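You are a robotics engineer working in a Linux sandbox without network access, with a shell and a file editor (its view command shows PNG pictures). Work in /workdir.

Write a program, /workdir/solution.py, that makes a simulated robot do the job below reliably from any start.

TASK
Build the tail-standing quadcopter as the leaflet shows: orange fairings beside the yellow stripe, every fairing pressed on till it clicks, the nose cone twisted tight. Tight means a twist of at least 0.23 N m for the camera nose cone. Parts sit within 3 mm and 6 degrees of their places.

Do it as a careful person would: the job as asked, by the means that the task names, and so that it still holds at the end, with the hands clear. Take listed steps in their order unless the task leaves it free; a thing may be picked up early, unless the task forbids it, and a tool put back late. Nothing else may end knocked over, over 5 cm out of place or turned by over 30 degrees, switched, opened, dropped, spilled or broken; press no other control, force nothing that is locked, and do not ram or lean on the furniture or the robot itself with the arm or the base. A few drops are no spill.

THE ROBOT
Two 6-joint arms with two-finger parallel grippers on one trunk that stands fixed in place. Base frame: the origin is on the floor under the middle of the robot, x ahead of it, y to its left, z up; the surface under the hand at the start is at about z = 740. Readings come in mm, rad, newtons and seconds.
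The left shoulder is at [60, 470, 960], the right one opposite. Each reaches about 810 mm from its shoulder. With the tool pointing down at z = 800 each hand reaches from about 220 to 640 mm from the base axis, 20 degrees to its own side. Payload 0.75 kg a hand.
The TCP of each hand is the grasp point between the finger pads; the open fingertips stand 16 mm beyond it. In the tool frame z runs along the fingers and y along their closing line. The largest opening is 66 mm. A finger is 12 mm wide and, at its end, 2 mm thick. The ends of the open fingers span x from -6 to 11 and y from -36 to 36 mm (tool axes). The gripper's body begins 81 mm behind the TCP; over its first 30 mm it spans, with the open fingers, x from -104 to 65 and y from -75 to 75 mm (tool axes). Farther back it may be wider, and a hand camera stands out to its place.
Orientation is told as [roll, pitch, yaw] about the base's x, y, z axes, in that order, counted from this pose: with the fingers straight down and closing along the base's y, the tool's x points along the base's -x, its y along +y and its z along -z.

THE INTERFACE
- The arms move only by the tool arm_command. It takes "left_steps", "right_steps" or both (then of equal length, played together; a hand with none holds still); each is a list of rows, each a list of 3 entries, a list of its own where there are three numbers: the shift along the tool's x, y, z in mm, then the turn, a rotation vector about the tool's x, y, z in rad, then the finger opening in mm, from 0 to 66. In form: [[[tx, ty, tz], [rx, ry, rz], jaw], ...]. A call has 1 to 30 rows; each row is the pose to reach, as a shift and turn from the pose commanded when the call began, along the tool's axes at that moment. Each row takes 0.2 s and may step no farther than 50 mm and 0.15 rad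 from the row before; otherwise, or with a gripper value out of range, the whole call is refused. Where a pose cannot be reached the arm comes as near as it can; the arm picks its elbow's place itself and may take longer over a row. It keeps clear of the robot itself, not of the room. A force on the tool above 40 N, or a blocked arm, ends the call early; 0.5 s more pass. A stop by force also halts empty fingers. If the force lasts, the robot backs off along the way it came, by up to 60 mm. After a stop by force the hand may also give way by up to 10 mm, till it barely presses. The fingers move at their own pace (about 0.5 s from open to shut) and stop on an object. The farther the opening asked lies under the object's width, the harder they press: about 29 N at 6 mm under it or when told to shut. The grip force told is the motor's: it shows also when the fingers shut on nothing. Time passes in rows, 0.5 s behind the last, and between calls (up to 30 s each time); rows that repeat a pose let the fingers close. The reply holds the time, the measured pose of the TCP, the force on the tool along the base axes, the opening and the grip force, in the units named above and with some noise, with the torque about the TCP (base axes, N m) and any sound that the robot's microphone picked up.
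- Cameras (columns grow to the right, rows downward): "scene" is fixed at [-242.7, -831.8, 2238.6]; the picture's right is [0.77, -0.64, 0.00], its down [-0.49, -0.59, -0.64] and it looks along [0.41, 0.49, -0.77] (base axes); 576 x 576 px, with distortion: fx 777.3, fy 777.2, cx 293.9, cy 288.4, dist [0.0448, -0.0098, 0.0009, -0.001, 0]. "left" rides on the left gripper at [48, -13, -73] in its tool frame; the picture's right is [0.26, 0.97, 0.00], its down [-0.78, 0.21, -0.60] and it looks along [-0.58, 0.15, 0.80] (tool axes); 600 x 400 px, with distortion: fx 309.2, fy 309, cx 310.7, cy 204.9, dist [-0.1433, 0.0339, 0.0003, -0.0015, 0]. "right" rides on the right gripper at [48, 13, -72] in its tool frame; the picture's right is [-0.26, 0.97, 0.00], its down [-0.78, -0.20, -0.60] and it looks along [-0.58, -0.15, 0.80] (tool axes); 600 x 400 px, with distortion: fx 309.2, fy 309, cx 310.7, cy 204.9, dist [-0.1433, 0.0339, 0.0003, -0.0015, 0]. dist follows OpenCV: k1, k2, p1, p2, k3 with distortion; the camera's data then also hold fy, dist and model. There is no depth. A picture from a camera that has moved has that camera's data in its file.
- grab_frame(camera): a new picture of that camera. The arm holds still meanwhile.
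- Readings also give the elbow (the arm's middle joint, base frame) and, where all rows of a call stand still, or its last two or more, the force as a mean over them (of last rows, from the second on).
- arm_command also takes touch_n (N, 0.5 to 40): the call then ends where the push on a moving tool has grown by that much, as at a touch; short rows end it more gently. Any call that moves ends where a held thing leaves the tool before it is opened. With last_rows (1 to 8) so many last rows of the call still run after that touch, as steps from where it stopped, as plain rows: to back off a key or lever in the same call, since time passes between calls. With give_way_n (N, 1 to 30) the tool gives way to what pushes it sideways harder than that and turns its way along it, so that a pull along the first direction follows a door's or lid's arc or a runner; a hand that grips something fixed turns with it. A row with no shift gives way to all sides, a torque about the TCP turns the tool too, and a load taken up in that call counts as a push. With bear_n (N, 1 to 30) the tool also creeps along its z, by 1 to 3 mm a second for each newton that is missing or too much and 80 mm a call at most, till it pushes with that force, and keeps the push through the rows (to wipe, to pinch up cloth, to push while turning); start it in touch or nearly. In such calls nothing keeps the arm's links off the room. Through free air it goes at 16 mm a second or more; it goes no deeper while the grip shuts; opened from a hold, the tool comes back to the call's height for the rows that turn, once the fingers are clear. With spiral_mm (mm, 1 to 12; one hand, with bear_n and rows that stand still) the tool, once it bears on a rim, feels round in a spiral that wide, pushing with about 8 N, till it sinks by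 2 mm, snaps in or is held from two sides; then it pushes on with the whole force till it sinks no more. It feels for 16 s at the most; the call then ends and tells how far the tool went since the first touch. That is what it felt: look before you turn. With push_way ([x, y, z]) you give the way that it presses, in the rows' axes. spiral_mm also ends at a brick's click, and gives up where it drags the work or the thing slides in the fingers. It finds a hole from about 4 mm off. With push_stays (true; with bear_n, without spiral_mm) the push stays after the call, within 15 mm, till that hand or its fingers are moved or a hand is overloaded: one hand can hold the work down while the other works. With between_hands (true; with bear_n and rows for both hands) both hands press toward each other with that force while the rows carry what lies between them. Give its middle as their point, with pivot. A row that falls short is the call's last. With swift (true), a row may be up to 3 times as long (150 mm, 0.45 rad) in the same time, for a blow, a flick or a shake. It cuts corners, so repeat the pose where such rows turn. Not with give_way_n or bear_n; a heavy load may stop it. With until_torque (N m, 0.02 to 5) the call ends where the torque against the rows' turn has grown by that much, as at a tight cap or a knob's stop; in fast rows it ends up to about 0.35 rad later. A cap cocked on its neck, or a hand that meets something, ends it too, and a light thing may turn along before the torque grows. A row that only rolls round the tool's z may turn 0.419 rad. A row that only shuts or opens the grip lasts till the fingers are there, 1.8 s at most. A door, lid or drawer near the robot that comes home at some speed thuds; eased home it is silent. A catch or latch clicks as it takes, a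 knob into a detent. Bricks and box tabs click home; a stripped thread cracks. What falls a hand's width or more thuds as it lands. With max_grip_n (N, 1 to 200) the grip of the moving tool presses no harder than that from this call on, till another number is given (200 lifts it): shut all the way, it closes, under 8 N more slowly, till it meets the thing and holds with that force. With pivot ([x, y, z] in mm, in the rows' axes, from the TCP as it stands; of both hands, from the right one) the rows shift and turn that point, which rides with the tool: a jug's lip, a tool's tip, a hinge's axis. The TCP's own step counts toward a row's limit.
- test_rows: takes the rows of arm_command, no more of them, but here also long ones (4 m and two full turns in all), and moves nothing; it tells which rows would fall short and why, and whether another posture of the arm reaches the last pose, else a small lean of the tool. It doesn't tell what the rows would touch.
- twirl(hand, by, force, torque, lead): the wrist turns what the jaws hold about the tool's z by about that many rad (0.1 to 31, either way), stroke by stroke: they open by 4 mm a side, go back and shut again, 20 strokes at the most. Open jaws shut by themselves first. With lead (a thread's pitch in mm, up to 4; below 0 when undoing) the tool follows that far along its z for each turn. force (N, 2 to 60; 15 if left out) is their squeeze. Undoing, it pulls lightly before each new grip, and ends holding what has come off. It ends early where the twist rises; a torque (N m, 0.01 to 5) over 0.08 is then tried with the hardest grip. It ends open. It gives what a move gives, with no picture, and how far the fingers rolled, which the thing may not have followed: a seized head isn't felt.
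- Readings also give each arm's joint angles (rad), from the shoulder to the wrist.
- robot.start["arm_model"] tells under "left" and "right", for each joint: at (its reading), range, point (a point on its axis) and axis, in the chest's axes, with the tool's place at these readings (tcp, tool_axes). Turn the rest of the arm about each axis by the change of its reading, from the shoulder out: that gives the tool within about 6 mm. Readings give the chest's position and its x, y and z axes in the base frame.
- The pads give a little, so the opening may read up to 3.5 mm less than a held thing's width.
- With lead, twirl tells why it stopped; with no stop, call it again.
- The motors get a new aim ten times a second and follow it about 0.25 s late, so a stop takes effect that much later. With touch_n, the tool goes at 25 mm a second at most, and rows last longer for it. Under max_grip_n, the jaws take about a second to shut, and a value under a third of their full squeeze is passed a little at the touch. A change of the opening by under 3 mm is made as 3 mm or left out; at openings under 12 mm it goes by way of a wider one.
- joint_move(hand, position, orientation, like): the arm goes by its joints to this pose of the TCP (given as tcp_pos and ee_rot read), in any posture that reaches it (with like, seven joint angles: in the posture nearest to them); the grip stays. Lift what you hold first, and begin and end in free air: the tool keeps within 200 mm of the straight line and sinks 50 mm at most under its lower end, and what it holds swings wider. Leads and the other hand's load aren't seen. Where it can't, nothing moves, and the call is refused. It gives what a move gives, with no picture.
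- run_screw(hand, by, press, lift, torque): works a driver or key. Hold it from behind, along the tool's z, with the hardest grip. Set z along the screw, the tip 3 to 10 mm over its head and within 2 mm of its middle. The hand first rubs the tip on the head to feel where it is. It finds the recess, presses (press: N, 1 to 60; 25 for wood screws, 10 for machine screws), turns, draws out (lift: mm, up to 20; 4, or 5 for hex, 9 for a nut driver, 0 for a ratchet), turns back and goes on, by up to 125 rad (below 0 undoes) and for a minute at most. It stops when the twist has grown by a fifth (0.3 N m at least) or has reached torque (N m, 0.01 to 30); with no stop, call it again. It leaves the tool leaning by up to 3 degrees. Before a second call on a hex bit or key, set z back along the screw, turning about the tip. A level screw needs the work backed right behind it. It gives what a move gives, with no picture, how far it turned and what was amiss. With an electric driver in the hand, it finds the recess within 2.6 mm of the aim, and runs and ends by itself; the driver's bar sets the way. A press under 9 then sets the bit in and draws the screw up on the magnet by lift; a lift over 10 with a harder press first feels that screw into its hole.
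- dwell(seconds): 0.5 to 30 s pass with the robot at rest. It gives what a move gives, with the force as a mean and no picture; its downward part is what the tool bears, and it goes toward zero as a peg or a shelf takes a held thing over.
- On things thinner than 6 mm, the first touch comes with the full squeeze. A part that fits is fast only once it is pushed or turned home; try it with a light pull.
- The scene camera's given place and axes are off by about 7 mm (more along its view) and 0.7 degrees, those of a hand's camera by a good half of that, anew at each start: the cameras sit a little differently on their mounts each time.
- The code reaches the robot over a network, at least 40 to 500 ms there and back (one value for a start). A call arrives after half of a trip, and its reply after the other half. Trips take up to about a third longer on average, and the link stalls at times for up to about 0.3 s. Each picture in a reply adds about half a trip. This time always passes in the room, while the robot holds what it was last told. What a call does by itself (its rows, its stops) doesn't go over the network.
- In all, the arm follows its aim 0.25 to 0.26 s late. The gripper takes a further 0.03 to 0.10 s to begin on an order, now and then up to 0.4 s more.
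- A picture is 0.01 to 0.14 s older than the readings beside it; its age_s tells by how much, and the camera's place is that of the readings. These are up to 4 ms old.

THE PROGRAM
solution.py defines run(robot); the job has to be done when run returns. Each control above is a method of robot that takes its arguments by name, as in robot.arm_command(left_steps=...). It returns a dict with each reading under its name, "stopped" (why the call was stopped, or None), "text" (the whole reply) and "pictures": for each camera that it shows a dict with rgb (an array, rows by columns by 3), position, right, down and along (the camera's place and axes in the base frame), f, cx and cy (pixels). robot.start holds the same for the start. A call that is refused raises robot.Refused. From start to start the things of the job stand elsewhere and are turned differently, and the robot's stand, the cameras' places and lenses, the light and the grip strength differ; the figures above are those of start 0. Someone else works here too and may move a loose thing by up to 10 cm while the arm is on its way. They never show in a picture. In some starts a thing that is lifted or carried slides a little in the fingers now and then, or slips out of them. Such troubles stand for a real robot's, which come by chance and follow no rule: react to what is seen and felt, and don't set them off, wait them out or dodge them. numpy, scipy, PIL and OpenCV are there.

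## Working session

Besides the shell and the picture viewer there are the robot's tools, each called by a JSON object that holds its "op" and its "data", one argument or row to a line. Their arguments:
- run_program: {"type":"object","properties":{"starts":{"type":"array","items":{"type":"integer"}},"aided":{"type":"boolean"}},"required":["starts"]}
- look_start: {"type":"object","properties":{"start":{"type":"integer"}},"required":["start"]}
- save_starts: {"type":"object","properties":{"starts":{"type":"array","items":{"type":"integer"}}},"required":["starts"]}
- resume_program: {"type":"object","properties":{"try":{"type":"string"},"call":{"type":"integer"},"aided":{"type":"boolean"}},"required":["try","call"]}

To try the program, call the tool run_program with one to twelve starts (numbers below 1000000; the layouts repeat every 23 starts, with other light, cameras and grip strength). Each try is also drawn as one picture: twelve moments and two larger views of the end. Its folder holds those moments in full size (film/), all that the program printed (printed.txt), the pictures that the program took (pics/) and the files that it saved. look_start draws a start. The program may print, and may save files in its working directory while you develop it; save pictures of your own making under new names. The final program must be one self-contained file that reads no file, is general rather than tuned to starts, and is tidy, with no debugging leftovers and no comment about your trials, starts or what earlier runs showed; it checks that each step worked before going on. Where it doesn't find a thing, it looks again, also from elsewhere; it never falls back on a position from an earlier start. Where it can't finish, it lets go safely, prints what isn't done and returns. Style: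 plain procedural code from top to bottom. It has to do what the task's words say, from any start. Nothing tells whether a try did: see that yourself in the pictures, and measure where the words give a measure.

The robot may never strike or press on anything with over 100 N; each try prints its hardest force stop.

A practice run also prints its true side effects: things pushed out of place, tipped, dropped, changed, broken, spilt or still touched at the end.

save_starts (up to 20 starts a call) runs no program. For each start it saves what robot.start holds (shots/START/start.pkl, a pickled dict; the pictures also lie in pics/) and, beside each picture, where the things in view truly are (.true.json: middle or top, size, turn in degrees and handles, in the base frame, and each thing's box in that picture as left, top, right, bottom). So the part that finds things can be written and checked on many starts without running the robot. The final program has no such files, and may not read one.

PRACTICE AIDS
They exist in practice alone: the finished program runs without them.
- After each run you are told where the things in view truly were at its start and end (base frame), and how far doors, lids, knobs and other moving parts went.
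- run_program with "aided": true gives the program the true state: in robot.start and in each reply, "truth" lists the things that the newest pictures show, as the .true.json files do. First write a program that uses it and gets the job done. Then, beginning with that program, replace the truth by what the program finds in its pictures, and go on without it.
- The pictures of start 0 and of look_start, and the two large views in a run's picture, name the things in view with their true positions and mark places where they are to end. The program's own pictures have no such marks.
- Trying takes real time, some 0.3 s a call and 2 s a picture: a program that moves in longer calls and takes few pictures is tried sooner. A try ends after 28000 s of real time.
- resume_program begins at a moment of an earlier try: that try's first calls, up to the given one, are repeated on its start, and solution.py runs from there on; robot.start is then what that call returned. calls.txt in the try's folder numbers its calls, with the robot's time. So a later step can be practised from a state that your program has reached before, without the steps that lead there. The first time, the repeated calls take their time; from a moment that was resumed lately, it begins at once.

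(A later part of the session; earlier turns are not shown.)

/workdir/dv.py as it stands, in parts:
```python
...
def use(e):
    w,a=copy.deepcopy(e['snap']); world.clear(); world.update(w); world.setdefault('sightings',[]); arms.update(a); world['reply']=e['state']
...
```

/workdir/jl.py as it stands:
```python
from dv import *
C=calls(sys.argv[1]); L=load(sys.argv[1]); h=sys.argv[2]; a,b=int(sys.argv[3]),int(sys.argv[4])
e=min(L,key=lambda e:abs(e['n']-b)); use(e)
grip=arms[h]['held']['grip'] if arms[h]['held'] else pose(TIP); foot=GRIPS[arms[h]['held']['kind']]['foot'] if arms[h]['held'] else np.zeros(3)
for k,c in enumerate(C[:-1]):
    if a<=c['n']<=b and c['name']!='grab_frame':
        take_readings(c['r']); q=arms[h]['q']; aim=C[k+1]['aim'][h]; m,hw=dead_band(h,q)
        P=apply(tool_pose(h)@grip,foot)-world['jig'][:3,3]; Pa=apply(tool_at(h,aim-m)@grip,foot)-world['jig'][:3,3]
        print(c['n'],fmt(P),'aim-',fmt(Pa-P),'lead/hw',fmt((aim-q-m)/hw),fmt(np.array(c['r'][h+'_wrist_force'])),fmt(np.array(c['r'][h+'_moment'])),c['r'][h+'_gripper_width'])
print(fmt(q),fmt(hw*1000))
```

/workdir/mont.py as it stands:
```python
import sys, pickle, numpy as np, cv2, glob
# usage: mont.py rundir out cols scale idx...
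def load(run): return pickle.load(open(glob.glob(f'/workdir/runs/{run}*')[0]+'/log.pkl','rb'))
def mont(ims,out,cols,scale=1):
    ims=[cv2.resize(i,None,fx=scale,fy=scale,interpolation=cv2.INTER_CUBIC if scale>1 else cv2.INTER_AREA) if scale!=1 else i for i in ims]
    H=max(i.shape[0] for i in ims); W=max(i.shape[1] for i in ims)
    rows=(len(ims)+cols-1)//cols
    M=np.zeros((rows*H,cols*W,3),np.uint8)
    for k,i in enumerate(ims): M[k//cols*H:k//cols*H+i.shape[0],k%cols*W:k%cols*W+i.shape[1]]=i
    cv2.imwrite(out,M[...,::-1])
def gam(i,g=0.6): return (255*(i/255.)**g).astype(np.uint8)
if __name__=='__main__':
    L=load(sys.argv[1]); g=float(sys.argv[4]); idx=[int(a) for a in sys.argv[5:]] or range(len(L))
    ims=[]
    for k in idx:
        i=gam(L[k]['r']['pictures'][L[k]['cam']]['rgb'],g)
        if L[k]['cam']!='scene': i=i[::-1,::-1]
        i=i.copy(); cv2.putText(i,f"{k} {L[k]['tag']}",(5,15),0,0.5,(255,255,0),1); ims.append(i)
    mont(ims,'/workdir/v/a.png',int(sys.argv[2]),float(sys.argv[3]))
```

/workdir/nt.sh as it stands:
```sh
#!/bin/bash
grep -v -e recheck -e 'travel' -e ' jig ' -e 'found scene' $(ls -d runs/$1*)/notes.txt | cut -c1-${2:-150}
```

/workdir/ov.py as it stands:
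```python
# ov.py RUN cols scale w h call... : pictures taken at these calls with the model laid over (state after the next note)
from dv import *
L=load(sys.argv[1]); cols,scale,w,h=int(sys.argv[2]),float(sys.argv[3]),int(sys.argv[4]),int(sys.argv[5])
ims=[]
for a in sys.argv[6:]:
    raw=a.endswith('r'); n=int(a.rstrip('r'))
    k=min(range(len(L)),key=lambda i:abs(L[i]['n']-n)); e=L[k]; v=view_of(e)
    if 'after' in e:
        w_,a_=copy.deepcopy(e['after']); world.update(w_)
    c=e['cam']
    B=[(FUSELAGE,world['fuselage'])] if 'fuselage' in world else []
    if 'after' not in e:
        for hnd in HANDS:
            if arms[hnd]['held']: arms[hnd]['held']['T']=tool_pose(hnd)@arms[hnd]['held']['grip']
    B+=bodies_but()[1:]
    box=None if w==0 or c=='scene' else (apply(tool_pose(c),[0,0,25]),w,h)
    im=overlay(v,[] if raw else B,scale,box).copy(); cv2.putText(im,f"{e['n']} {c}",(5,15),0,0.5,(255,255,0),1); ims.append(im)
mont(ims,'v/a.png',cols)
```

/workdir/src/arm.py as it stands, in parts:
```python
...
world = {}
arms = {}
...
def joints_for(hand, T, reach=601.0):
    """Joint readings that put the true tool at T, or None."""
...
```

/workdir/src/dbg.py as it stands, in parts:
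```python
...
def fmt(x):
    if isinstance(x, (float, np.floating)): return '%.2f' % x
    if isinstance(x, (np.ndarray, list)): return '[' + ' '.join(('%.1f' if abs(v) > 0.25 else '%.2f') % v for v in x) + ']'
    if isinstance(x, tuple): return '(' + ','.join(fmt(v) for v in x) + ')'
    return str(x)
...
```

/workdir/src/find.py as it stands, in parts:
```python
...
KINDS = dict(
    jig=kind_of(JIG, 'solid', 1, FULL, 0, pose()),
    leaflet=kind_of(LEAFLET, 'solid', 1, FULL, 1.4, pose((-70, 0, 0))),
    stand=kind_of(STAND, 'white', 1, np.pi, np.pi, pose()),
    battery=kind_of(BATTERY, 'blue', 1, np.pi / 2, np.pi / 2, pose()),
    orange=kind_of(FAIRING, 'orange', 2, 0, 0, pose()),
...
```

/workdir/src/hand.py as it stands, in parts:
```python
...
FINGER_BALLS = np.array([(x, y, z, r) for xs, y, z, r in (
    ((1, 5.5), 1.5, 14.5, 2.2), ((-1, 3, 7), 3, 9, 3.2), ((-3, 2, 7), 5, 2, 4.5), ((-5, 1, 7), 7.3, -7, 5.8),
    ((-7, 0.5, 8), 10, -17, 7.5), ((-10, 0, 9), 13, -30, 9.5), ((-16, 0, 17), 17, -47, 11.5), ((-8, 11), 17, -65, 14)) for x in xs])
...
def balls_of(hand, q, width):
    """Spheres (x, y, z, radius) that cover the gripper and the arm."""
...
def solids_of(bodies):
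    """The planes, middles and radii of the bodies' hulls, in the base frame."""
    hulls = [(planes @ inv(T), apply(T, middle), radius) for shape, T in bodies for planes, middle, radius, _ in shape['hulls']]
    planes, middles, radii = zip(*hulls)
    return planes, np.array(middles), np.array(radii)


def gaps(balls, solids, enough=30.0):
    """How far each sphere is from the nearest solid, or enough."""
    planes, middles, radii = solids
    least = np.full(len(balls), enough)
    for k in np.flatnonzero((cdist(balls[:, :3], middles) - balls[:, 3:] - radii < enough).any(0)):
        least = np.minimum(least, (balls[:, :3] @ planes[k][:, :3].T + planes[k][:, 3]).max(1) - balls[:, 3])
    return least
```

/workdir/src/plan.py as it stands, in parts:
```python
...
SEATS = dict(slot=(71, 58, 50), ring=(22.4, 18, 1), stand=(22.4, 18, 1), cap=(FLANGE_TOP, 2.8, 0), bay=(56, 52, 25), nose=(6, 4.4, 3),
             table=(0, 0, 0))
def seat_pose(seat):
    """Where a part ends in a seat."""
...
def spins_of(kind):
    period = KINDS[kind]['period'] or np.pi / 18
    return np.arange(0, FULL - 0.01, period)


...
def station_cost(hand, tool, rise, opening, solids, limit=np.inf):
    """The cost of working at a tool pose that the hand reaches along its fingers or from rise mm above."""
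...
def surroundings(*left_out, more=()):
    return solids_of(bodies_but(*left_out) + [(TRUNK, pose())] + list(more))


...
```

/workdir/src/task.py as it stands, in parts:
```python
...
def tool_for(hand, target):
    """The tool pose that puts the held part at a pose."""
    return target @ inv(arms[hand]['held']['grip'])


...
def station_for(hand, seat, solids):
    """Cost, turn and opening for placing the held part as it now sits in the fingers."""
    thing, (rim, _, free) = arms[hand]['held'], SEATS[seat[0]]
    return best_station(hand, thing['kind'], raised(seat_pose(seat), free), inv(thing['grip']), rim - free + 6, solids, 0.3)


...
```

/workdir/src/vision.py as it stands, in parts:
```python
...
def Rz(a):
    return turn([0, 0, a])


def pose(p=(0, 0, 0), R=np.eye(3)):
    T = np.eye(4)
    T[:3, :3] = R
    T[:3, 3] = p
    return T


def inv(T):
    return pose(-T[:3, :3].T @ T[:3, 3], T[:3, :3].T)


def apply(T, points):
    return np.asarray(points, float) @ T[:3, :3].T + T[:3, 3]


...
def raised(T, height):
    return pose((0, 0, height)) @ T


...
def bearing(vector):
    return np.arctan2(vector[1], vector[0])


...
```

```bash
cd /workdir && awk '$1>=53 && $1<=80' runs/025_start8/notes.txt | grep -v travel | cut -c1-130;  awk '$1>=488 && $1<=505' runs/025_start11/notes.txt | grep -v travel | cut -c1-130; python3 ov.py 025_start8 2 0.8 0 0 70 75
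```

```text
53 recheck wing [-0.6 -0.5 -0.24 0.00] 0.78 0.87 1.00
53 recheck wing [-0.3 -0.6 -0.3 -0.00] 0.73 0.92 1.00
53 recheck wing [-0.4 -0.3 -0.3 0.01] 0.67 0.95 0.79
53 recheck leaflet [-0.4 -0.6 -0.5 0.00] 0.69 0.99 0.99
53 stripe [178.9 -160.0 -40.0 -160.0]
54 CP 14 open 133.10
54 MOVE wing left (table,(350,120,0.52)) 2.91 0.00
56 recheck wing [0.4 -0.11 0.3 -0.00] 0.71 0.84 1.00
56 recheck wing [0.4 0.8 0.3 -0.00] 0.79 0.84 0.98
56 recheck wing [0.21 -3.3 -0.20 0.07] 0.91 0.92 0.43
58 recheck wing [0.05 0.07 0.5 -0.00] 0.66 0.85 1.00
58 recheck wing [0.3 -3.3 0.23 0.05] 0.84 0.82 0.48
60 hover 1 [0.4 -0.01 -0.23]
61 gripped wing left 11.40 33.30
64 held wing [1.1 -0.15 0.4 -0.00 -0.01 -0.00] 0.61 156.56
64 recheck wing [-2.4 -1.7 2.3 -0.02] 0.82 0.99 0.67
70 recheck wing [0.04 1.1 -1.3 0.00] 0.65 0.82 1.00
70 recheck wing [1.8 2.4 -2.2 0.02] 0.80 0.96 1.00
71 CP 14 open 162.70
71 MOVE wing right (slot,0) 0.41 45.00
75 recheck wing [0.08 -0.16 0.5 -0.00] 0.00 0.00 1.00
75 recheck wing [0.21 -0.8 0.02 0.01] 0.73 0.98 1.00
75 recheck leaflet [13.6 9.8 -0.3 -0.00] 0.66 1.00 0.81
75 recheck battery [1.0 0.24 1.0 0.21] 0.77 0.71 0.46
75 found right wing [278.2 157.8 739.4] 1.43
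77 CP 14 open 180.70
77 MOVE wing left (table,(405,120,0.52)) 3.21 0.00
488 release (cap,3) 0.08
491 seated white (cap,3) [0.23 0.6 0.3 0.3] 0.93 1.00 0.74
492 CP 4 open 926.80
492 MOVE orange right (cap,1) 0.49 40.00
494 recheck cone [-2.1 -1.2 1.0 0.05] 0.68 0.95 0.57
494 recheck orange [2.1 -0.4 0.11 0.00] 0.09 0.01 1.00
494 recheck battery [0.6 -1.1 0.3 0.04] 0.42 0.72 0.69
494 recheck leaflet [-1.1 -1.8 0.13 -0.00] 0.74 1.00 0.98
494 found right orange [569.6 -169.4 740.3] 1.83
496 CP 4 open 933.00
496 MOVE orange right (cap,1) 0.53 40.00
498 recheck stand [-0.07 -0.03 1.0 -0.00] 0.93 0.87 0.42
498 recheck cone [1.1 0.18 -0.23 -0.02] 0.83 0.98 0.59
498 recheck orange [-0.13 4.1 0.5 -0.00] 0.04 0.00 1.00
498 recheck battery [-0.7 2.8 -0.18 -0.09] 0.27 0.67 0.33
498 recheck leaflet [0.8 0.01 0.6 0.00] 0.71 0.99 0.82
498 found right orange [523.1 -192.0 740.5] 1.65
500 CP 4 open 939.10
500 MOVE orange right (cap,1) 1.18 56.00
502 recheck orange [-0.3 0.05 0.01 0.00] 0.93 0.99 1.00
502 recheck cone [-0.3 -0.5 0.19 0.00] 0.99 0.97 0.56
502 recheck stand [-0.5 1.2 -0.5 -0.00] 0.84 0.87 0.80
502 recheck orange [-0.8 2.9 -0.21 0.00] 0.88 0.98 0.93
504 recheck orange [0.10 -0.18 0.19 0.00] 0.89 0.99 1.00
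504 recheck cone [-0.5 -0.6 0.3 -0.00] 0.97 0.98 0.62
504 recheck stand [0.3 -0.3 0.03 -0.00] 0.90 0.89 0.60
```

View /workdir/v/a.png

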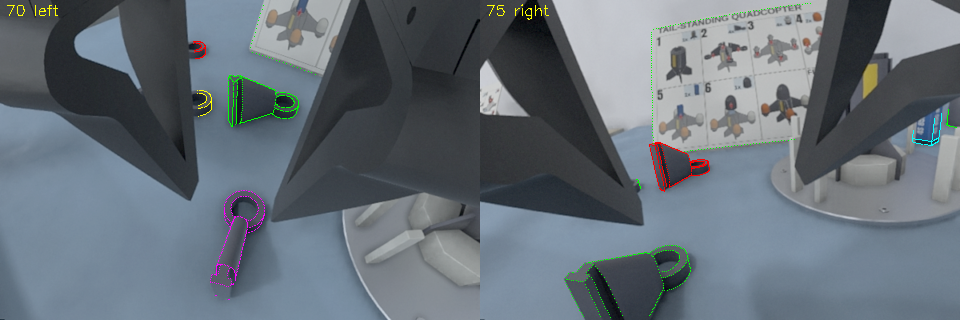

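```bash
cd /workdir && ./nt.sh 025_start7 130 | awk '$1>=130 && $1<=430' | grep -v -e 'seated motor (stand' -e hover | head -120
```

```text
138 gripped wing left 11.40 31.00
141 held wing [-0.10 0.04 1.1 -0.00 0.00 -0.01] 0.73 174.67
148 CP 12 open 319.60
148 MOVE wing left (slot,1) 0.18 20.00
157 gripped wing left 11.40 30.60
160 held wing [0.18 -0.3 0.5 -0.02 0.00 -0.00] 0.60 121.93
160 fuselage [0.02 0.4 -0.15] 0.84 312.95
171 held wing [0.03 -0.03 0.08 0.00 0.00 0.00] 0.59 120.83
171 fuselage [-0.10 0.5 -0.24] 0.87 163.15
171 probe (slot,1) 0 [0.03 -0.11 55.2] [-3.0 1.6 2.5]
176 release (slot,1) 0.59
179 seated wing (slot,1) [0.9 -0.3 0.01 0.00] 0.47 0.98 0.71
180 CP 11 open 381.60
180 MOVE wing left (table,(295,-60,5.24)) 2.62 10.00
187 gripped wing left 11.60 30.70
190 held wing [0.10 -0.14 0.5 -0.01 -0.00 -0.00] 0.62 122.27
197 CP 11 open 410.10
197 MOVE wing right (slot,2) 0.10 20.00
205 gripped wing right 11.60 31.40
208 held wing [0.4 0.4 -0.04 0.01 -0.01 -0.00] 0.59 111.52
208 fuselage [0.19 -0.4 -0.11] 0.81 292.61
217 held wing [0.03 0.01 0.02 -0.00 0.00 -0.00] 0.60 114.62
217 fuselage [0.18 -0.5 -0.03] 0.95 161.00
217 probe (slot,2) 0 [0.23 0.4 55.7] [-0.4 1.2 4.0]
222 release (slot,2) 0.52
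225 seated wing (slot,2) [0.4 0.4 0.7 -0.01] 0.59 0.89 0.59
226 CP 10 open 470.00
226 MOVE motor left (ring,0) 0.89 51.00
229 found left battery [655.7 -154.9 737.9] 0.96
235 gripped motor left 12.40 30.80
238 held motor [0.5 1.9 -0.7 0.00 -0.01 -0.00] 0.57 102.74
238 seated wing (slot,0) [0.4 -0.22 -0.08 -0.03] 0.48 0.87 0.81
248 held motor [0.03 0.3 0.03 0.00 -0.01 0.00] 0.50 71.38
248 seated wing (slot,0) [0.8 -0.19 0.20 -0.02] 0.66 0.83 0.67
248 probe (ring,0) 0 [0.19 0.20 15.6] [-3.8 0.9 2.5]
251 release (ring,0) 0.04
254 seated motor (ring,0) [0.03 -0.02 -0.4 -0.5] 0.64 0.97 0.35
255 CP 9 open 533.90
255 MOVE motor right (ring,3) 1.12 40.00
263 gripped motor right 12.40 31.40
267 held motor [-0.16 -0.3 -0.7 0.01 0.00 -0.00] 0.59 95.72
267 seated wing (slot,3) [0.3 1.1 -1.0 -0.00] 0.63 0.96 0.73
272 held motor [-0.01 1.1 -0.6 0.08 -0.01 -0.00] 0.45 61.61
272 seated wing (slot,3) [-0.7 0.7 -0.9 0.02] 0.48 1.00 0.48
272 probe (ring,3) 0 [2.0 -3.3 15.6] [-2.0 -1.9 2.4]
279 held motor [-0.06 -0.9 0.6 -0.07 0.02 -0.00] 0.49 79.10
279 seated wing (slot,3) [-0.6 -0.5 -0.5 0.06] 0.47 0.96 0.73
279 probe (ring,3) 0 [-1.0 2.1 24.2] [-1.8 -0.5 8.2]
291 held motor [0.05 0.21 0.07 0.00 -0.00 0.00] 0.52 66.87
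291 seated wing (slot,3) [-1.4 -0.4 -0.3 0.05] 0.59 1.00 0.46
291 probe (ring,3) 0 [0.3 -0.9 14.0] [-18.5 -9.8 1.1]
295 held motor [0.02 0.5 -0.11 0.02 -0.00 -0.00] 0.57 94.61
295 seated wing (slot,2) [0.9 0.6 0.08 -0.00] 0.53 0.94 0.77
305 held motor [-0.07 -0.22 -0.23 0.01 0.00 -0.00] 0.56 74.96
305 seated wing (slot,2) [0.7 0.3 -0.17 -0.00] 0.68 1.00 0.40
305 probe (ring,2) 0 [0.3 0.6 15.9] [-0.9 -0.10 3.2]
308 release (ring,2) 0.21
311 seated motor (ring,2) [-1.6 1.4 -0.3 -2.3] 0.74 0.98 0.35
312 CP 8 open 647.50
312 MOVE motor right (ring,3) 1.43 46.00
314 seated motor (ring,2) [-1.3 1.8 -0.3 -2.3] 0.71 0.99 0.35
316 seated motor (ring,2) [-1.6 1.0 -0.15 -2.3] 0.73 0.95 0.35
320 gripped motor right 12.20 31.20
323 held motor [-0.14 0.6 -1.0 0.00 -0.01 -0.00] 0.54 92.14
323 seated wing (slot,3) [-0.6 0.4 -0.7 0.05] 0.62 0.96 0.72
331 held motor [-0.11 -0.05 -0.11 0.01 0.01 -0.00] 0.49 69.09
331 seated wing (slot,3) [-0.3 0.3 -0.08 0.05] 0.48 1.00 0.54
331 probe (ring,3) 0 [0.9 -0.4 15.3] [1.3 0.7 2.8]
335 held motor [-0.08 0.3 -0.02 -0.01 0.01 -0.00] 0.55 94.98
335 seated wing (slot,2) [0.24 0.8 -0.9 -0.02] 0.53 0.86 0.75
342 held motor [-0.03 -0.5 -0.4 0.01 -0.00 0.00] 0.57 79.49
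342 seated wing (slot,2) [0.3 0.3 -0.3 -0.03] 0.63 1.00 0.41
342 probe (ring,2) 0 [0.8 -0.3 15.7] [0.3 2.2 4.1]
345 release (ring,2) -0.04
348 seated motor (ring,2) [0.7 1.0 0.17 -2.3] 0.68 0.99 0.34
349 CP 8 open 718.70
349 MOVE motor right (ring,3) 1.54 46.00
356 gripped motor right 12.40 31.20
360 held motor [0.05 1.3 0.20 0.00 0.00 -0.00] 0.52 88.74
360 seated wing (slot,3) [-0.22 1.1 -0.8 0.05] 0.63 0.96 0.72
369 held motor [-0.05 -0.06 -0.15 0.01 -0.00 0.00] 0.53 74.15
369 seated wing (slot,3) [-0.08 0.9 -0.18 0.06] 0.49 1.00 0.57
369 probe (ring,3) 0 [0.8 -0.04 16.4] [1.4 1.9 2.3]
373 held motor [0.03 0.18 0.22 -0.01 0.00 -0.00] 0.53 91.85
373 seated wing (slot,3) [-0.4 1.0 -1.0 0.08] 0.60 0.97 0.70
384 held motor [-0.04 -0.11 -0.12 0.01 -0.00 0.00] 0.52 88.73
384 seated wing (slot,3) [-0.4 1.4 -0.23 0.09] 0.51 0.97 0.72
384 probe (ring,3) 0 [1.2 2.0 24.4] [-7.1 -4.1 5.3]
396 held motor [0.07 -0.06 -0.02 -0.00 -0.01 0.00] 0.54 92.18
396 seated wing (slot,3) [0.06 1.2 -0.5 0.06] 0.54 0.94 0.69
396 probe (ring,3) 0 [-0.6 4.8 24.4] [9.7 3.9 6.9]
404 held motor [0.00 0.13 -0.01 0.00 0.00 0.00] 0.46 64.60
404 seated wing (slot,3) [-0.19 1.4 -0.02 0.07] 0.50 1.00 0.55
404 probe (ring,3) 0 [0.9 -0.3 15.1] [1.9 0.5 3.9]
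409 held motor [0.03 0.21 -0.20 0.00 0.00 -0.00] 0.58 101.69
416 held motor [-0.08 -0.22 -0.14 0.00 0.00 0.00] 0.47 66.87
416 probe (stand,3) 0 [-0.24 -0.19 16.7] [0.4 1.6 2.7]
419 release (stand,3) 0.29
429 CP 8 open 874.30
429 MOVE motor right (ring,3) 1.82 51.00
```

```bash
cd /workdir && python3 jl.py 025_start7 right 267 293; python3 jl.py 025_start7 right 324 334; python3 ov.py 025_start7 3 2.2 210 170 267 272 279 291 331 369
```

```text
268 [63.1 -63.9 85.2] aim- [-0.5 2.6 -4.5] lead/hw [1.0 0.8 -1.0 0.5 -1.4 -0.5] [-15.1 -8.3 1.3] [-0.14 0.10 0.00] 12.4
269 [62.6 -64.0 73.9] aim- [-0.8 -3.0 -8.0] lead/hw [-1.4 0.8 -0.06 1.7 1.9 -0.9] [-1.0 0.7 2.1] [-0.13 0.04 0.00] 12.4
270 [64.0 -63.7 77.7] aim- [-1.4 -3.1 -9.8] lead/hw [-1.5 0.6 1.7 3.7 -2.4 -2.0] [2.3 2.6 3.3] [-0.13 0.14 0.05] 12.4
271 [63.7 -64.4 70.6] aim- [-1.2 -2.5 -10.0] lead/hw [-1.3 0.9 0.5 3.3 -0.5 -1.9] [-2.0 -1.9 2.4] [-0.12 0.10 0.03] 12.4
273 [64.3 -64.9 81.3] aim- [2.6 1.7 13.0] lead/hw [-0.12 -1.2 0.21 1.9 -1.5 -0.3] [0.10 0.20 -5.8] [0.14 -0.09 0.01] 12.4
274 [65.4 -63.3 87.0] aim- [1.2 1.2 9.3] lead/hw [-0.4 -0.9 0.5 3.8 -0.07 -2.5] [18.0 9.1 -4.1] [-0.09 0.11 0.02] 12.4
275 [62.8 -59.6 79.6] aim- [-0.3 -4.3 -12.7] lead/hw [-1.6 1.1 0.4 0.08 -0.9 -1.1] [-2.7 -1.9 4.3] [-0.11 0.15 0.09] 12.4
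276 [64.1 -59.9 79.1] aim- [-0.3 -4.8 -12.3] lead/hw [-1.4 0.8 1.4 -0.3 -3.3 -1.5] [5.2 2.7 4.4] [-0.07 0.21 0.09] 12.4
277 [64.5 -60.7 79.0] aim- [-0.4 -4.5 -11.8] lead/hw [-1.3 1.0 0.4 -1.7 -0.6 0.02] [5.7 2.7 3.5] [-0.06 0.23 0.06] 12.4
278 [66.4 -59.7 79.1] aim- [-2.4 -5.6 -19.7] lead/hw [-1.2 1.6 0.8 -2.6 -1.0 -0.8] [-1.8 -0.5 8.2] [-0.02 0.19 0.07] 12.4
280 [67.2 -59.2 84.4] aim- [2.4 0.8 9.8] lead/hw [-0.14 -1.1 1.0 2.0 -3.7 -1.0] [8.6 4.5 -3.3] [-0.10 0.03 0.09] 12.4
281 [65.6 -62.6 86.9] aim- [-2.1 1.9 -6.6] lead/hw [1.0 0.4 1.2 1.5 -4.4 0.3] [-15.9 -9.9 0.00] [0.15 -0.08 -0.03] 12.4
282 [65.2 -59.9 79.2] aim- [-1.3 -5.1 -12.8] lead/hw [-0.8 0.8 0.9 -4.5 0.02 -0.05] [13.4 6.6 7.5] [-0.06 0.4 0.09] 12.4
283 [64.6 -63.2 77.5] aim- [-0.24 -3.3 -11.0] lead/hw [-1.9 1.0 0.8 3.9 -1.7 -1.9] [2.6 1.6 2.9] [-0.16 0.13 0.00] 12.4
284 [65.0 -62.5 74.7] aim- [0.17 -3.1 -7.0] lead/hw [-1.8 0.03 3.0 4.2 -5.9 -2.7] [6.7 3.8 1.7] [-0.12 0.14 -0.03] 12.4
285 [64.0 -62.8 77.1] aim- [1.7 -2.4 -7.2] lead/hw [-1.3 0.7 0.05 1.1 -3.2 0.06] [-18.5 -8.5 0.8] [0.11 -0.11 -0.01] 12.4
286 [66.4 -62.1 80.6] aim- [0.6 -2.5 -9.2] lead/hw [-1.7 0.8 0.9 3.9 -3.4 -2.2] [0.3 0.10 2.4] [-0.14 0.13 0.01] 12.4
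287 [66.7 -61.3 79.7] aim- [-0.14 -3.2 -9.1] lead/hw [-1.5 0.6 1.3 2.2 -2.6 -1.0] [-10.1 -5.0 2.3] [-0.10 -0.04 -0.04] 12.4
288 [66.8 -61.9 79.6] aim- [-0.8 -3.0 -9.3] lead/hw [-1.1 0.7 0.7 0.5 -0.7 -0.4] [3.1 2.1 2.2] [-0.16 0.09 0.04] 12.4
289 [65.2 -61.8 79.4] aim- [0.12 -3.1 -9.2] lead/hw [-1.6 1.2 -1.3 1.0 3.0 -0.08] [2.0 0.6 2.8] [-0.16 0.10 0.01] 12.4
290 [64.0 -63.1 69.1] aim- [1.3 -1.8 -6.9] lead/hw [-1.2 1.1 -1.4 0.9 0.5 -0.15] [-18.5 -9.8 1.1] [0.04 -0.12 -0.05] 12.4
292 [65.4 -61.7 65.9] aim- [-0.3 -3.2 -17.7] lead/hw [-0.4 1.6 0.3 -2.3 -5.4 -1.9] [1.0 0.3 8.8] [-0.19 0.5 0.09] 12.4
293 [65.6 -62.3 87.3] aim- [2.8 1.5 13.3] lead/hw [-0.02 -1.0 -1.1 0.18 1.1 0.9] [7.2 3.5 -5.3] [0.09 -0.02 0.04] 12.4
[0.5 1.1 0.6 0.6 1.2 -1.3] [3.6 15.9 8.0 2.6 2.3 4.0]
324 [64.0 -62.0 87.3] aim- [0.22 2.6 -6.2] lead/hw [0.3 1.0 -0.6 5.0 -3.4 -3.9] [-16.0 -9.0 1.9] [-0.14 0.12 0.02] 12.2
325 [64.7 -59.8 79.3] aim- [-1.3 -5.2 -13.1] lead/hw [-1.3 0.8 1.6 -1.7 -1.4 -2.4] [8.4 4.3 4.4] [0.00 0.3 0.04] 12.2
326 [64.6 -62.8 77.5] aim- [-0.7 -3.6 -11.5] lead/hw [-1.8 0.9 1.2 3.4 -1.8 -2.5] [1.1 1.6 3.1] [-0.12 0.13 0.08] 12.2
327 [64.4 -63.1 74.3] aim- [0.09 -2.6 -7.2] lead/hw [-1.6 0.8 -0.03 2.7 0.6 -0.8] [-6.7 -3.6 1.9] [-0.09 0.03 0.07] 12.2
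328 [66.0 -61.9 79.7] aim- [-0.8 -2.9 -10.5] lead/hw [-1.2 0.5 2.4 3.3 -5.7 -2.6] [-2.2 0.4 2.0] [-0.11 0.11 0.07] 12.2
329 [66.1 -62.2 72.5] aim- [-1.0 -2.8 -11.3] lead/hw [-1.1 0.8 1.4 2.5 -3.6 -1.8] [0.8 0.9 2.0] [-0.12 0.11 0.00] 12.2
330 [66.1 -62.2 70.7] aim- [-1.0 -2.7 -11.4] lead/hw [-1.1 0.8 1.3 2.6 -3.4 -2.0] [1.3 0.7 2.8] [-0.12 0.15 0.02] 12.2
332 [68.0 -60.3 67.3] aim- [-3.0 -4.9 -21.9] lead/hw [-0.6 1.7 1.4 -2.2 -4.4 -1.9] [-0.3 -1.1 8.8] [-0.05 0.3 0.10] 12.2
333 [68.3 -60.7 86.6] aim- [2.7 1.5 14.1] lead/hw [-0.3 -1.3 0.05 2.7 -0.3 -1.1] [4.2 1.5 -5.5] [0.11 -0.13 -0.05] 12.2
334 [-99.5 -73.9 119.3] aim- [-0.9 -1.0 -7.9] lead/hw [0.01 1.1 0.5 -2.6 -2.6 0.7] [1.1 1.1 4.3] [-0.14 0.03 -0.07] 12.2
[1.0 0.4 1.7 -0.9 0.6 1.3] [3.6 12.3 7.5 2.5 2.1 4.0]
```

View /workdir/v/a.png

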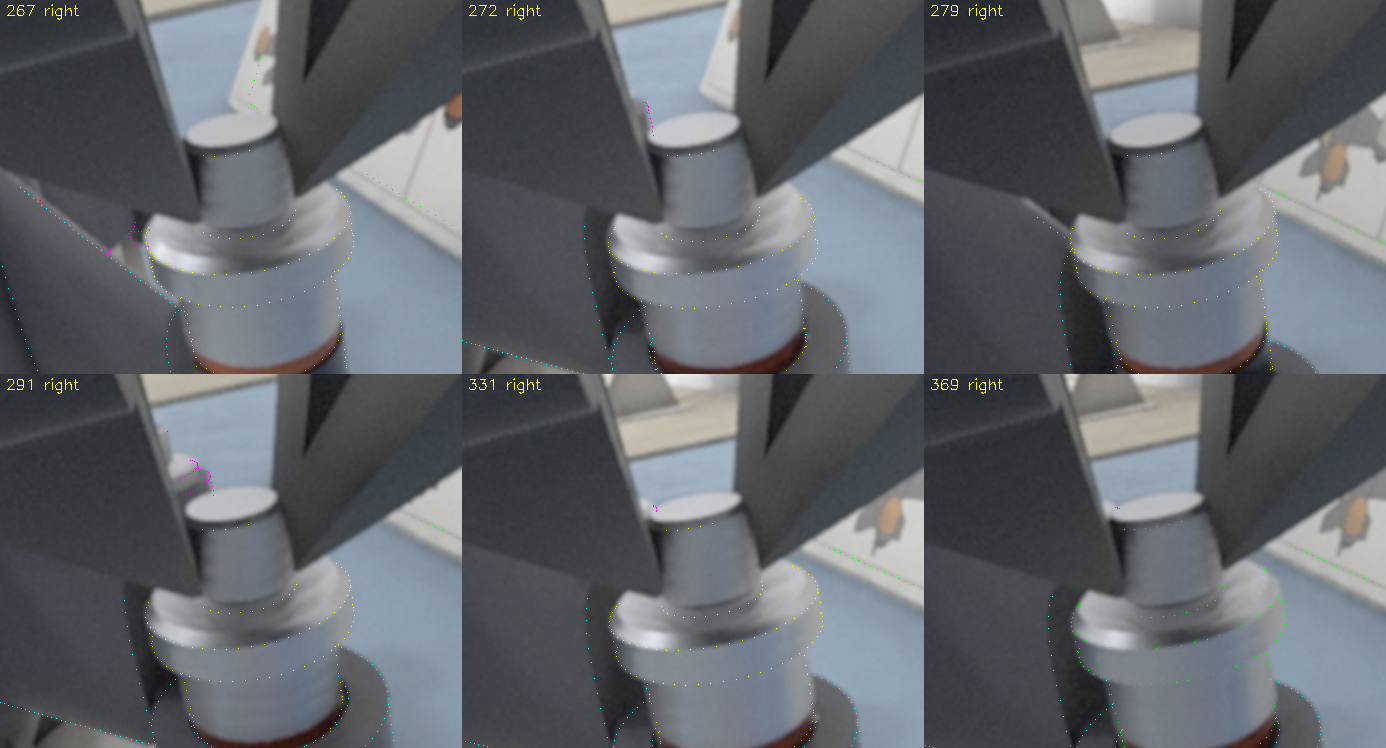

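```bash
cd /workdir; for s in 2 5 9 11 8 6; do echo == $s; grep -B4 'not placeable' runs/025_start$s/notes.txt | grep -e MOVE -e held -e seated -e placeable -e probe | cut -c1-110 | head -9; grep -c 'not placeable' runs/025_start$s/notes.txt; done; grep MOVE runs/025_start5/notes.txt | tail -22
```

```text
== 2
370 held white [0.3 0.6 0.22 0.01 -0.01 -0.00] 0.93 60.24
370 seated motor (ring,0) [1.0 -2.0 -0.3 2.8] 0.65 0.94 0.33
370 not placeable
391 held white [0.22 0.6 1.0 0.01 -0.01 -0.00] 0.89 57.90
391 seated motor (ring,0) [0.8 -1.9 -0.11 2.8] 0.55 0.92 0.34
391 not placeable
412 held white [0.3 0.3 0.8 0.01 -0.02 -0.00] 0.93 60.53
412 seated motor (ring,0) [1.0 -1.7 -0.24 2.8] 0.59 0.94 0.34
412 not placeable
10
== 5
485 held white [-0.6 0.18 0.7 -0.01 0.02 0.00] 0.85 55.44
485 seated motor (ring,0) [1.5 -2.3 -0.06 -2.6] 0.57 0.98 0.33
485 not placeable
508 held white [-0.11 0.06 1.2 0.00 0.01 0.00] 0.89 58.13
508 seated motor (ring,0) [1.5 -2.3 -0.07 -2.6] 0.53 0.98 0.34
508 not placeable
531 held white [-0.12 0.22 0.8 0.01 0.01 -0.00] 0.89 57.85
531 seated motor (ring,0) [1.6 -2.4 -0.4 -2.6] 0.59 0.99 0.28
531 not placeable
9
== 9
426 held white [-0.02 0.16 0.5 -0.01 0.01 0.00] 0.93 57.66
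426 seated motor (ring,0) [1.5 -1.4 1.0 -3.0] 0.65 0.98 0.32
426 not placeable
446 held white [-0.05 0.5 1.0 0.00 0.00 0.00] 0.93 56.91
446 seated motor (ring,0) [1.0 -1.2 0.19 -3.0] 0.60 1.00 0.34
446 not placeable
468 held white [0.04 0.5 0.00 0.00 -0.00 0.00] 0.92 58.00
468 seated motor (ring,0) [1.2 -1.2 -0.3 -3.0] 0.65 0.99 0.30
468 not placeable
3
== 11
224 held wing [-10.4 0.5 7.6 0.01 0.5 -0.02] 0.71 161.87
224 not placeable
407 held white [0.07 0.20 0.6 0.00 -0.01 0.00] 0.85 56.26
407 seated motor (ring,0) [1.4 -1.3 -0.6 3.0] 0.59 0.99 0.34
407 not placeable
428 held white [0.19 -0.04 0.5 -0.01 -0.01 0.00] 0.82 53.09
428 seated motor (ring,0) [1.3 -0.9 -0.5 3.0] 0.65 0.99 0.34
428 not placeable
3
== 8
155 held wing [-15.0 0.3 9.2 0.01 0.6 -0.00] 0.68 144.78
155 not placeable
412 held white [-0.19 0.02 0.5 0.00 0.01 0.00] 0.86 55.00
412 seated motor (ring,0) [2.4 -1.4 -0.3 3.1] 0.61 0.99 0.28
412 not placeable
490 held orange [-0.4 -0.4 0.8 0.01 0.01 -0.00] 0.88 57.00
490 seated motor (ring,1) [1.5 1.4 0.9 0.9] 0.52 0.92 0.31
490 not placeable
3
== 6
362 held white [-0.08 0.4 0.6 0.00 0.01 -0.00] 0.81 53.75
362 seated motor (ring,0) [1.4 -1.3 -0.3 -1.7] 0.63 0.92 0.34
362 not placeable
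1
77 MOVE wing right (slot,0) 0.32 38.00
113 MOVE wing left (slot,3) 0.54 38.00
150 MOVE wing left (slot,1) 2.15 20.00
179 MOVE wing left (table,(295,0,4.71)) 2.67 20.00
197 MOVE wing right (slot,2) 0.09 20.00
226 MOVE motor left (ring,0) 0.84 46.00
252 MOVE motor right (ring,3) 1.52 40.00
323 MOVE motor right (ring,3) 1.41 46.00
404 MOVE motor right (ring,3) 1.35 33.00
430 MOVE motor right (ring,1) 1.46 40.00
455 MOVE white right (table,(295,-60,0.00)) 3.11 12.00
473 MOVE white left (cap,0) 0.58 40.00
496 MOVE white left (cap,0) 1.55 40.00
519 MOVE white left (cap,0) 2.02 40.00
542 MOVE white left (cap,0) 2.60 40.00
566 MOVE white left (cap,0) 3.02 40.00
589 MOVE white left (cap,0) 3.42 40.00
611 MOVE white right (table,(295,-60,0.00)) 3.84 12.00
629 MOVE white left (cap,0) 1.00 40.00
651 MOVE white left (cap,0) 1.64 40.00
675 MOVE white left (cap,0) 2.06 40.00
699 MOVE white left (cap,0) 2.62 40.00
```

```bash
cd /workdir && cat > t30.py <<'E'
from dv import *
L=load(sys.argv[1]); n=int(sys.argv[2]); hand=sys.argv[3]; seat=(sys.argv[4],int(sys.argv[5]))
e=min(L,key=lambda e:abs(e['n']-n)); use(e)
for name in ('snap','after'):
    w,a=copy.deepcopy(e[name]); world.update(w); arms.update(a)
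    thing=arms[hand]['held']; solids=surroundings(thing)
    print(name,station_for(hand,seat,solids),arms[hand]['width'])
    rim,_,free=SEATS[seat[0]]
    for spin in spins_of(thing['kind']):
        tool=tool_for(hand,raised(seat_pose(seat)@pose(R=Rz(spin)),free)); q=joints_for(hand,tool,602.0)
        if q is None: continue
        b=balls_of(hand,q,38); g=gaps(b,solids)
        print(fmt(spin),'head',int(np.degrees(bearing(tool[:3,2]))),fmt(q),'room',fmt(g[:2*len(FINGER_BALLS)].min()),fmt(g[2*len(FINGER_BALLS):].min()),fmt(station_cost(hand,tool,rim-free+3,arms[hand]['width']+4,solids)),fmt(station_cost(hand,tool,rim-free+6,41,solids)),fmt(station_cost(hand,tool,rim-free+6,48,solids)))
E
python3 t30.py 025_start5 485 left cap 0
```

```text
snap (np.float64(0.6347478385429786), np.float64(0.8726646259971648), 48) 33.3
0.87 head -83 [-0.5 1.1 0.7 -0.8 1.1 1.2] room 1.03 30.00 inf 2.07 0.63
1.05 head -73 [-0.5 1.0 0.9 -0.7 0.9 1.1] room -2.31 30.00 inf inf inf
1.22 head -63 [-0.5 0.9 1.0 -0.7 0.7 0.9] room -5.13 30.00 inf inf inf
1.40 head -53 [-0.5 0.9 1.1 -0.5 0.6 0.7] room -7.57 29.09 inf inf inf
1.57 head -43 [-0.6 0.8 1.2 -0.3 0.5 0.3] room -7.67 24.45 inf inf inf
1.75 head -33 [-0.6 0.8 1.2 0.01 0.5 -0.15] room -8.35 19.00 inf inf inf
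1.92 head -23 [-0.7 0.8 1.1 0.3 0.6 -0.6] room -8.87 13.00 inf inf inf
2.09 head -13 [-0.7 0.9 1.1 0.4 0.7 -0.9] room -8.65 12.89 inf inf inf
2.27 head -3 [-0.7 0.9 0.9 0.5 0.8 -1.1] room -8.11 5.85 inf inf inf
2.44 head 6 [-0.8 1.0 0.8 0.6 1.0 -1.2] room -11.97 -0.16 inf inf inf
2.62 head 16 [-0.8 1.2 0.5 0.6 1.3 -1.3] room -7.91 -7.92 inf inf inf
after (np.float64(1.5349762070283097), np.float64(0.8726646259971648), 48) 33.3
0.87 head -82 [-0.5 1.0 0.7 -0.8 1.0 1.2] room -0.58 30.00 inf inf 1.53
1.05 head -72 [-0.5 1.0 0.9 -0.7 0.9 1.1] room -3.96 30.00 inf inf inf
1.22 head -62 [-0.5 0.9 1.0 -0.7 0.7 0.9] room -5.61 30.00 inf inf inf
1.40 head -52 [-0.6 0.9 1.1 -0.5 0.6 0.7] room -7.79 26.69 inf inf inf
1.57 head -42 [-0.6 0.8 1.2 -0.3 0.5 0.3] room -7.70 22.72 inf inf inf
1.75 head -32 [-0.6 0.8 1.2 0.05 0.5 -0.19] room -8.58 16.52 inf inf inf
1.92 head -22 [-0.7 0.9 1.1 0.3 0.6 -0.6] room -9.04 10.52 inf inf inf
2.09 head -12 [-0.7 0.9 1.0 0.5 0.7 -0.9] room -9.97 10.52 inf inf inf
2.27 head -2 [-0.8 1.0 0.9 0.5 0.8 -1.1] room -9.98 3.00 inf inf inf
2.44 head 7 [-0.8 1.0 0.7 0.6 1.0 -1.2] room -11.85 -1.98 inf inf inf
```

```bash
cd /workdir && cat >> t30.py <<'E'
spin=float(sys.argv[6]); tool=tool_for(hand,raised(seat_pose(seat)@pose(R=Rz(spin)),free)); q=joints_for(hand,tool,602.0)
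print('grip',fmt(thing['grip'][:3,3]), 'tool',fmt(tool[:3,3]-world['jig'][:3,3]))
for w in (34,38,41,48):
    b=balls_of(hand,q,w)
    for t in world['things']:
        if t is thing: continue
        g=gaps(b,solids_of([(KINDS[t['kind']]['shape'],t['T'])]))
        if g.min()<8: print(w,t['kind'],t['seat'],fmt(g.min()),g.argmin(),fmt(apply(inv(t['T']),b[g.argmin(),:3])),b[g.argmin(),3])
E
python3 t30.py 025_start5 485 left cap 0 0.8727 | tail -12
```

```text
1.92 head -22 [-0.7 0.9 1.1 0.3 0.6 -0.6] room -9.04 10.52 inf inf inf
2.09 head -12 [-0.7 0.9 1.0 0.5 0.7 -0.9] room -9.97 10.52 inf inf inf
2.27 head -2 [-0.8 1.0 0.9 0.5 0.8 -1.1] room -9.98 3.00 inf inf inf
2.44 head 7 [-0.8 1.0 0.7 0.6 1.0 -1.2] room -11.85 -1.98 inf inf inf
grip [12.4 -0.09 21.7] tool [63.3 67.0 102.4]
34 wing ('slot', 0) -1.48 22 [54.5 6.1 24.4] 2.2
34 motor ('ring', 0) 4.44 23 [7.0 -17.2 9.7] 2.2
38 wing ('slot', 0) -0.58 22 [53.0 7.4 24.3] 2.2
38 motor ('ring', 0) 5.83 23 [7.6 -19.1 9.7] 2.2
41 wing ('slot', 0) 0.35 22 [51.9 8.4 24.3] 2.2
41 motor ('ring', 0) 6.88 23 [8.2 -20.5 9.6] 2.2
48 wing ('slot', 0) 2.51 22 [49.2 10.6 24.3] 2.2
```

```bash
cd /workdir && ./nt.sh 025_start8 130 | awk '$1>=560' | grep -v -e hover -e twist -e fuselage | head -60; python3 - <<'E'
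from dv import *
L=load('025_start8'); print([e['n'] for e in L if e['n']>560])
E
```

```text
561 seated orange (cap,2) [-0.4 0.7 -0.5 0.5] 0.93 1.00 0.78
562 CP 2 open 1142.50
562 MOVE battery right (bay,0) 0.23 33.00
571 gripped battery right 27.20 32.50
574 held battery [-0.17 -1.4 -0.9 0.08 -0.00 0.00] 0.75 144.54
582 held battery [0.21 -0.08 0.08 0.00 -0.01 0.00] 0.74 123.14
582 probe (bay,0) 0 [0.9 0.4 50.0] [14.6 13.0 1.6]
585 release (bay,0) 13.58
595 CP 2 open 1199.70
602 SKIP (battery,(bay,0))
603 CP 2 open 1217.80
603 MOVE cone right (nose,0) 0.48 46.00
605 replan cone [-0.4 -0.04 0.03 0.00 0.00 -0.7]
607 CP 2 open 1226.30
607 MOVE cone right (table,(570,-240,0.00)) 3.72 40.00
611 replan cone [-1.0 -0.3 0.04 -0.00 0.00 -0.3]
613 CP 2 open 1238.50
613 MOVE cone right (table,(570,-240,0.00)) 4.22 40.00
615 replan cone [0.6 0.3 -0.3 0.00 0.00 0.5]
617 CP 2 open 1247.70
617 MOVE cone right (table,(350,120,1.05)) 4.71 46.00
619 replan cone [0.4 -0.5 0.06 0.00 0.00 -0.19]
621 CP 2 open 1257.30
621 MOVE cone right (table,(570,-240,0.00)) 5.22 40.00
630 gripped cone right 54.60 33.50
633 held cone [-0.6 -0.7 0.3 -0.01 0.00 -0.02] 0.67 114.87
640 CP 2 open 1293.30
640 MOVE cone right (nose,0) 2.23 33.00
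648 gripped cone right 54.00 33.20
651 held cone [-0.6 0.4 -0.07 0.00 0.00 -0.01] 0.54 95.23
660 held cone [-0.4 0.20 -4.2 0.01 0.01 -0.03] 0.69 126.40
660 probe (nose,0) 0 [-0.11 -0.05 2.7] [7.0 4.3 10.1]
661 release (nose,0) 2.70
664 seated cone (nose,0) [0.17 -0.5 2.3 0.03] 0.71 0.95 0.94
665 CP 1 open 1343.70
667 seated cone (nose,0) [0.03 -0.6 2.5 0.02] 0.77 0.96 0.95
669 seated cone (nose,0) [-0.5 -1.0 2.3 -0.01] 0.75 0.98 0.95
689 seated cone (nose,0) [-0.10 -1.1 0.6 -1.0] 0.60 0.99 0.93
689 stroke right 0.18 30.18 132.15
691 seated cone (nose,0) [-0.3 -1.0 0.6 -1.1] 0.64 0.96 0.93
693 seated cone (nose,0) [-0.6 -1.4 0.7 -1.1] 0.73 0.99 0.93
709 seated cone (nose,0) [-0.5 -0.9 -0.04 -1.6] 0.57 0.92 0.93
709 stroke right 0.83 -3.88 131.50
[561, 564, 566, 574, 582, 588, 590, 592, 594, 597, 600, 602, 605, 609, 611, 615, 619, 623, 625, 633, 639, 642, 644, 651, 660, 664, 667, 669, 689, 691, 693, 709]
```

```bash
cd /workdir && python3 ov.py 025_start8 4 0.6 0 0 564r 588 590 592 605 609 611 615 619 623 644 664
```

```text
(no output)
```

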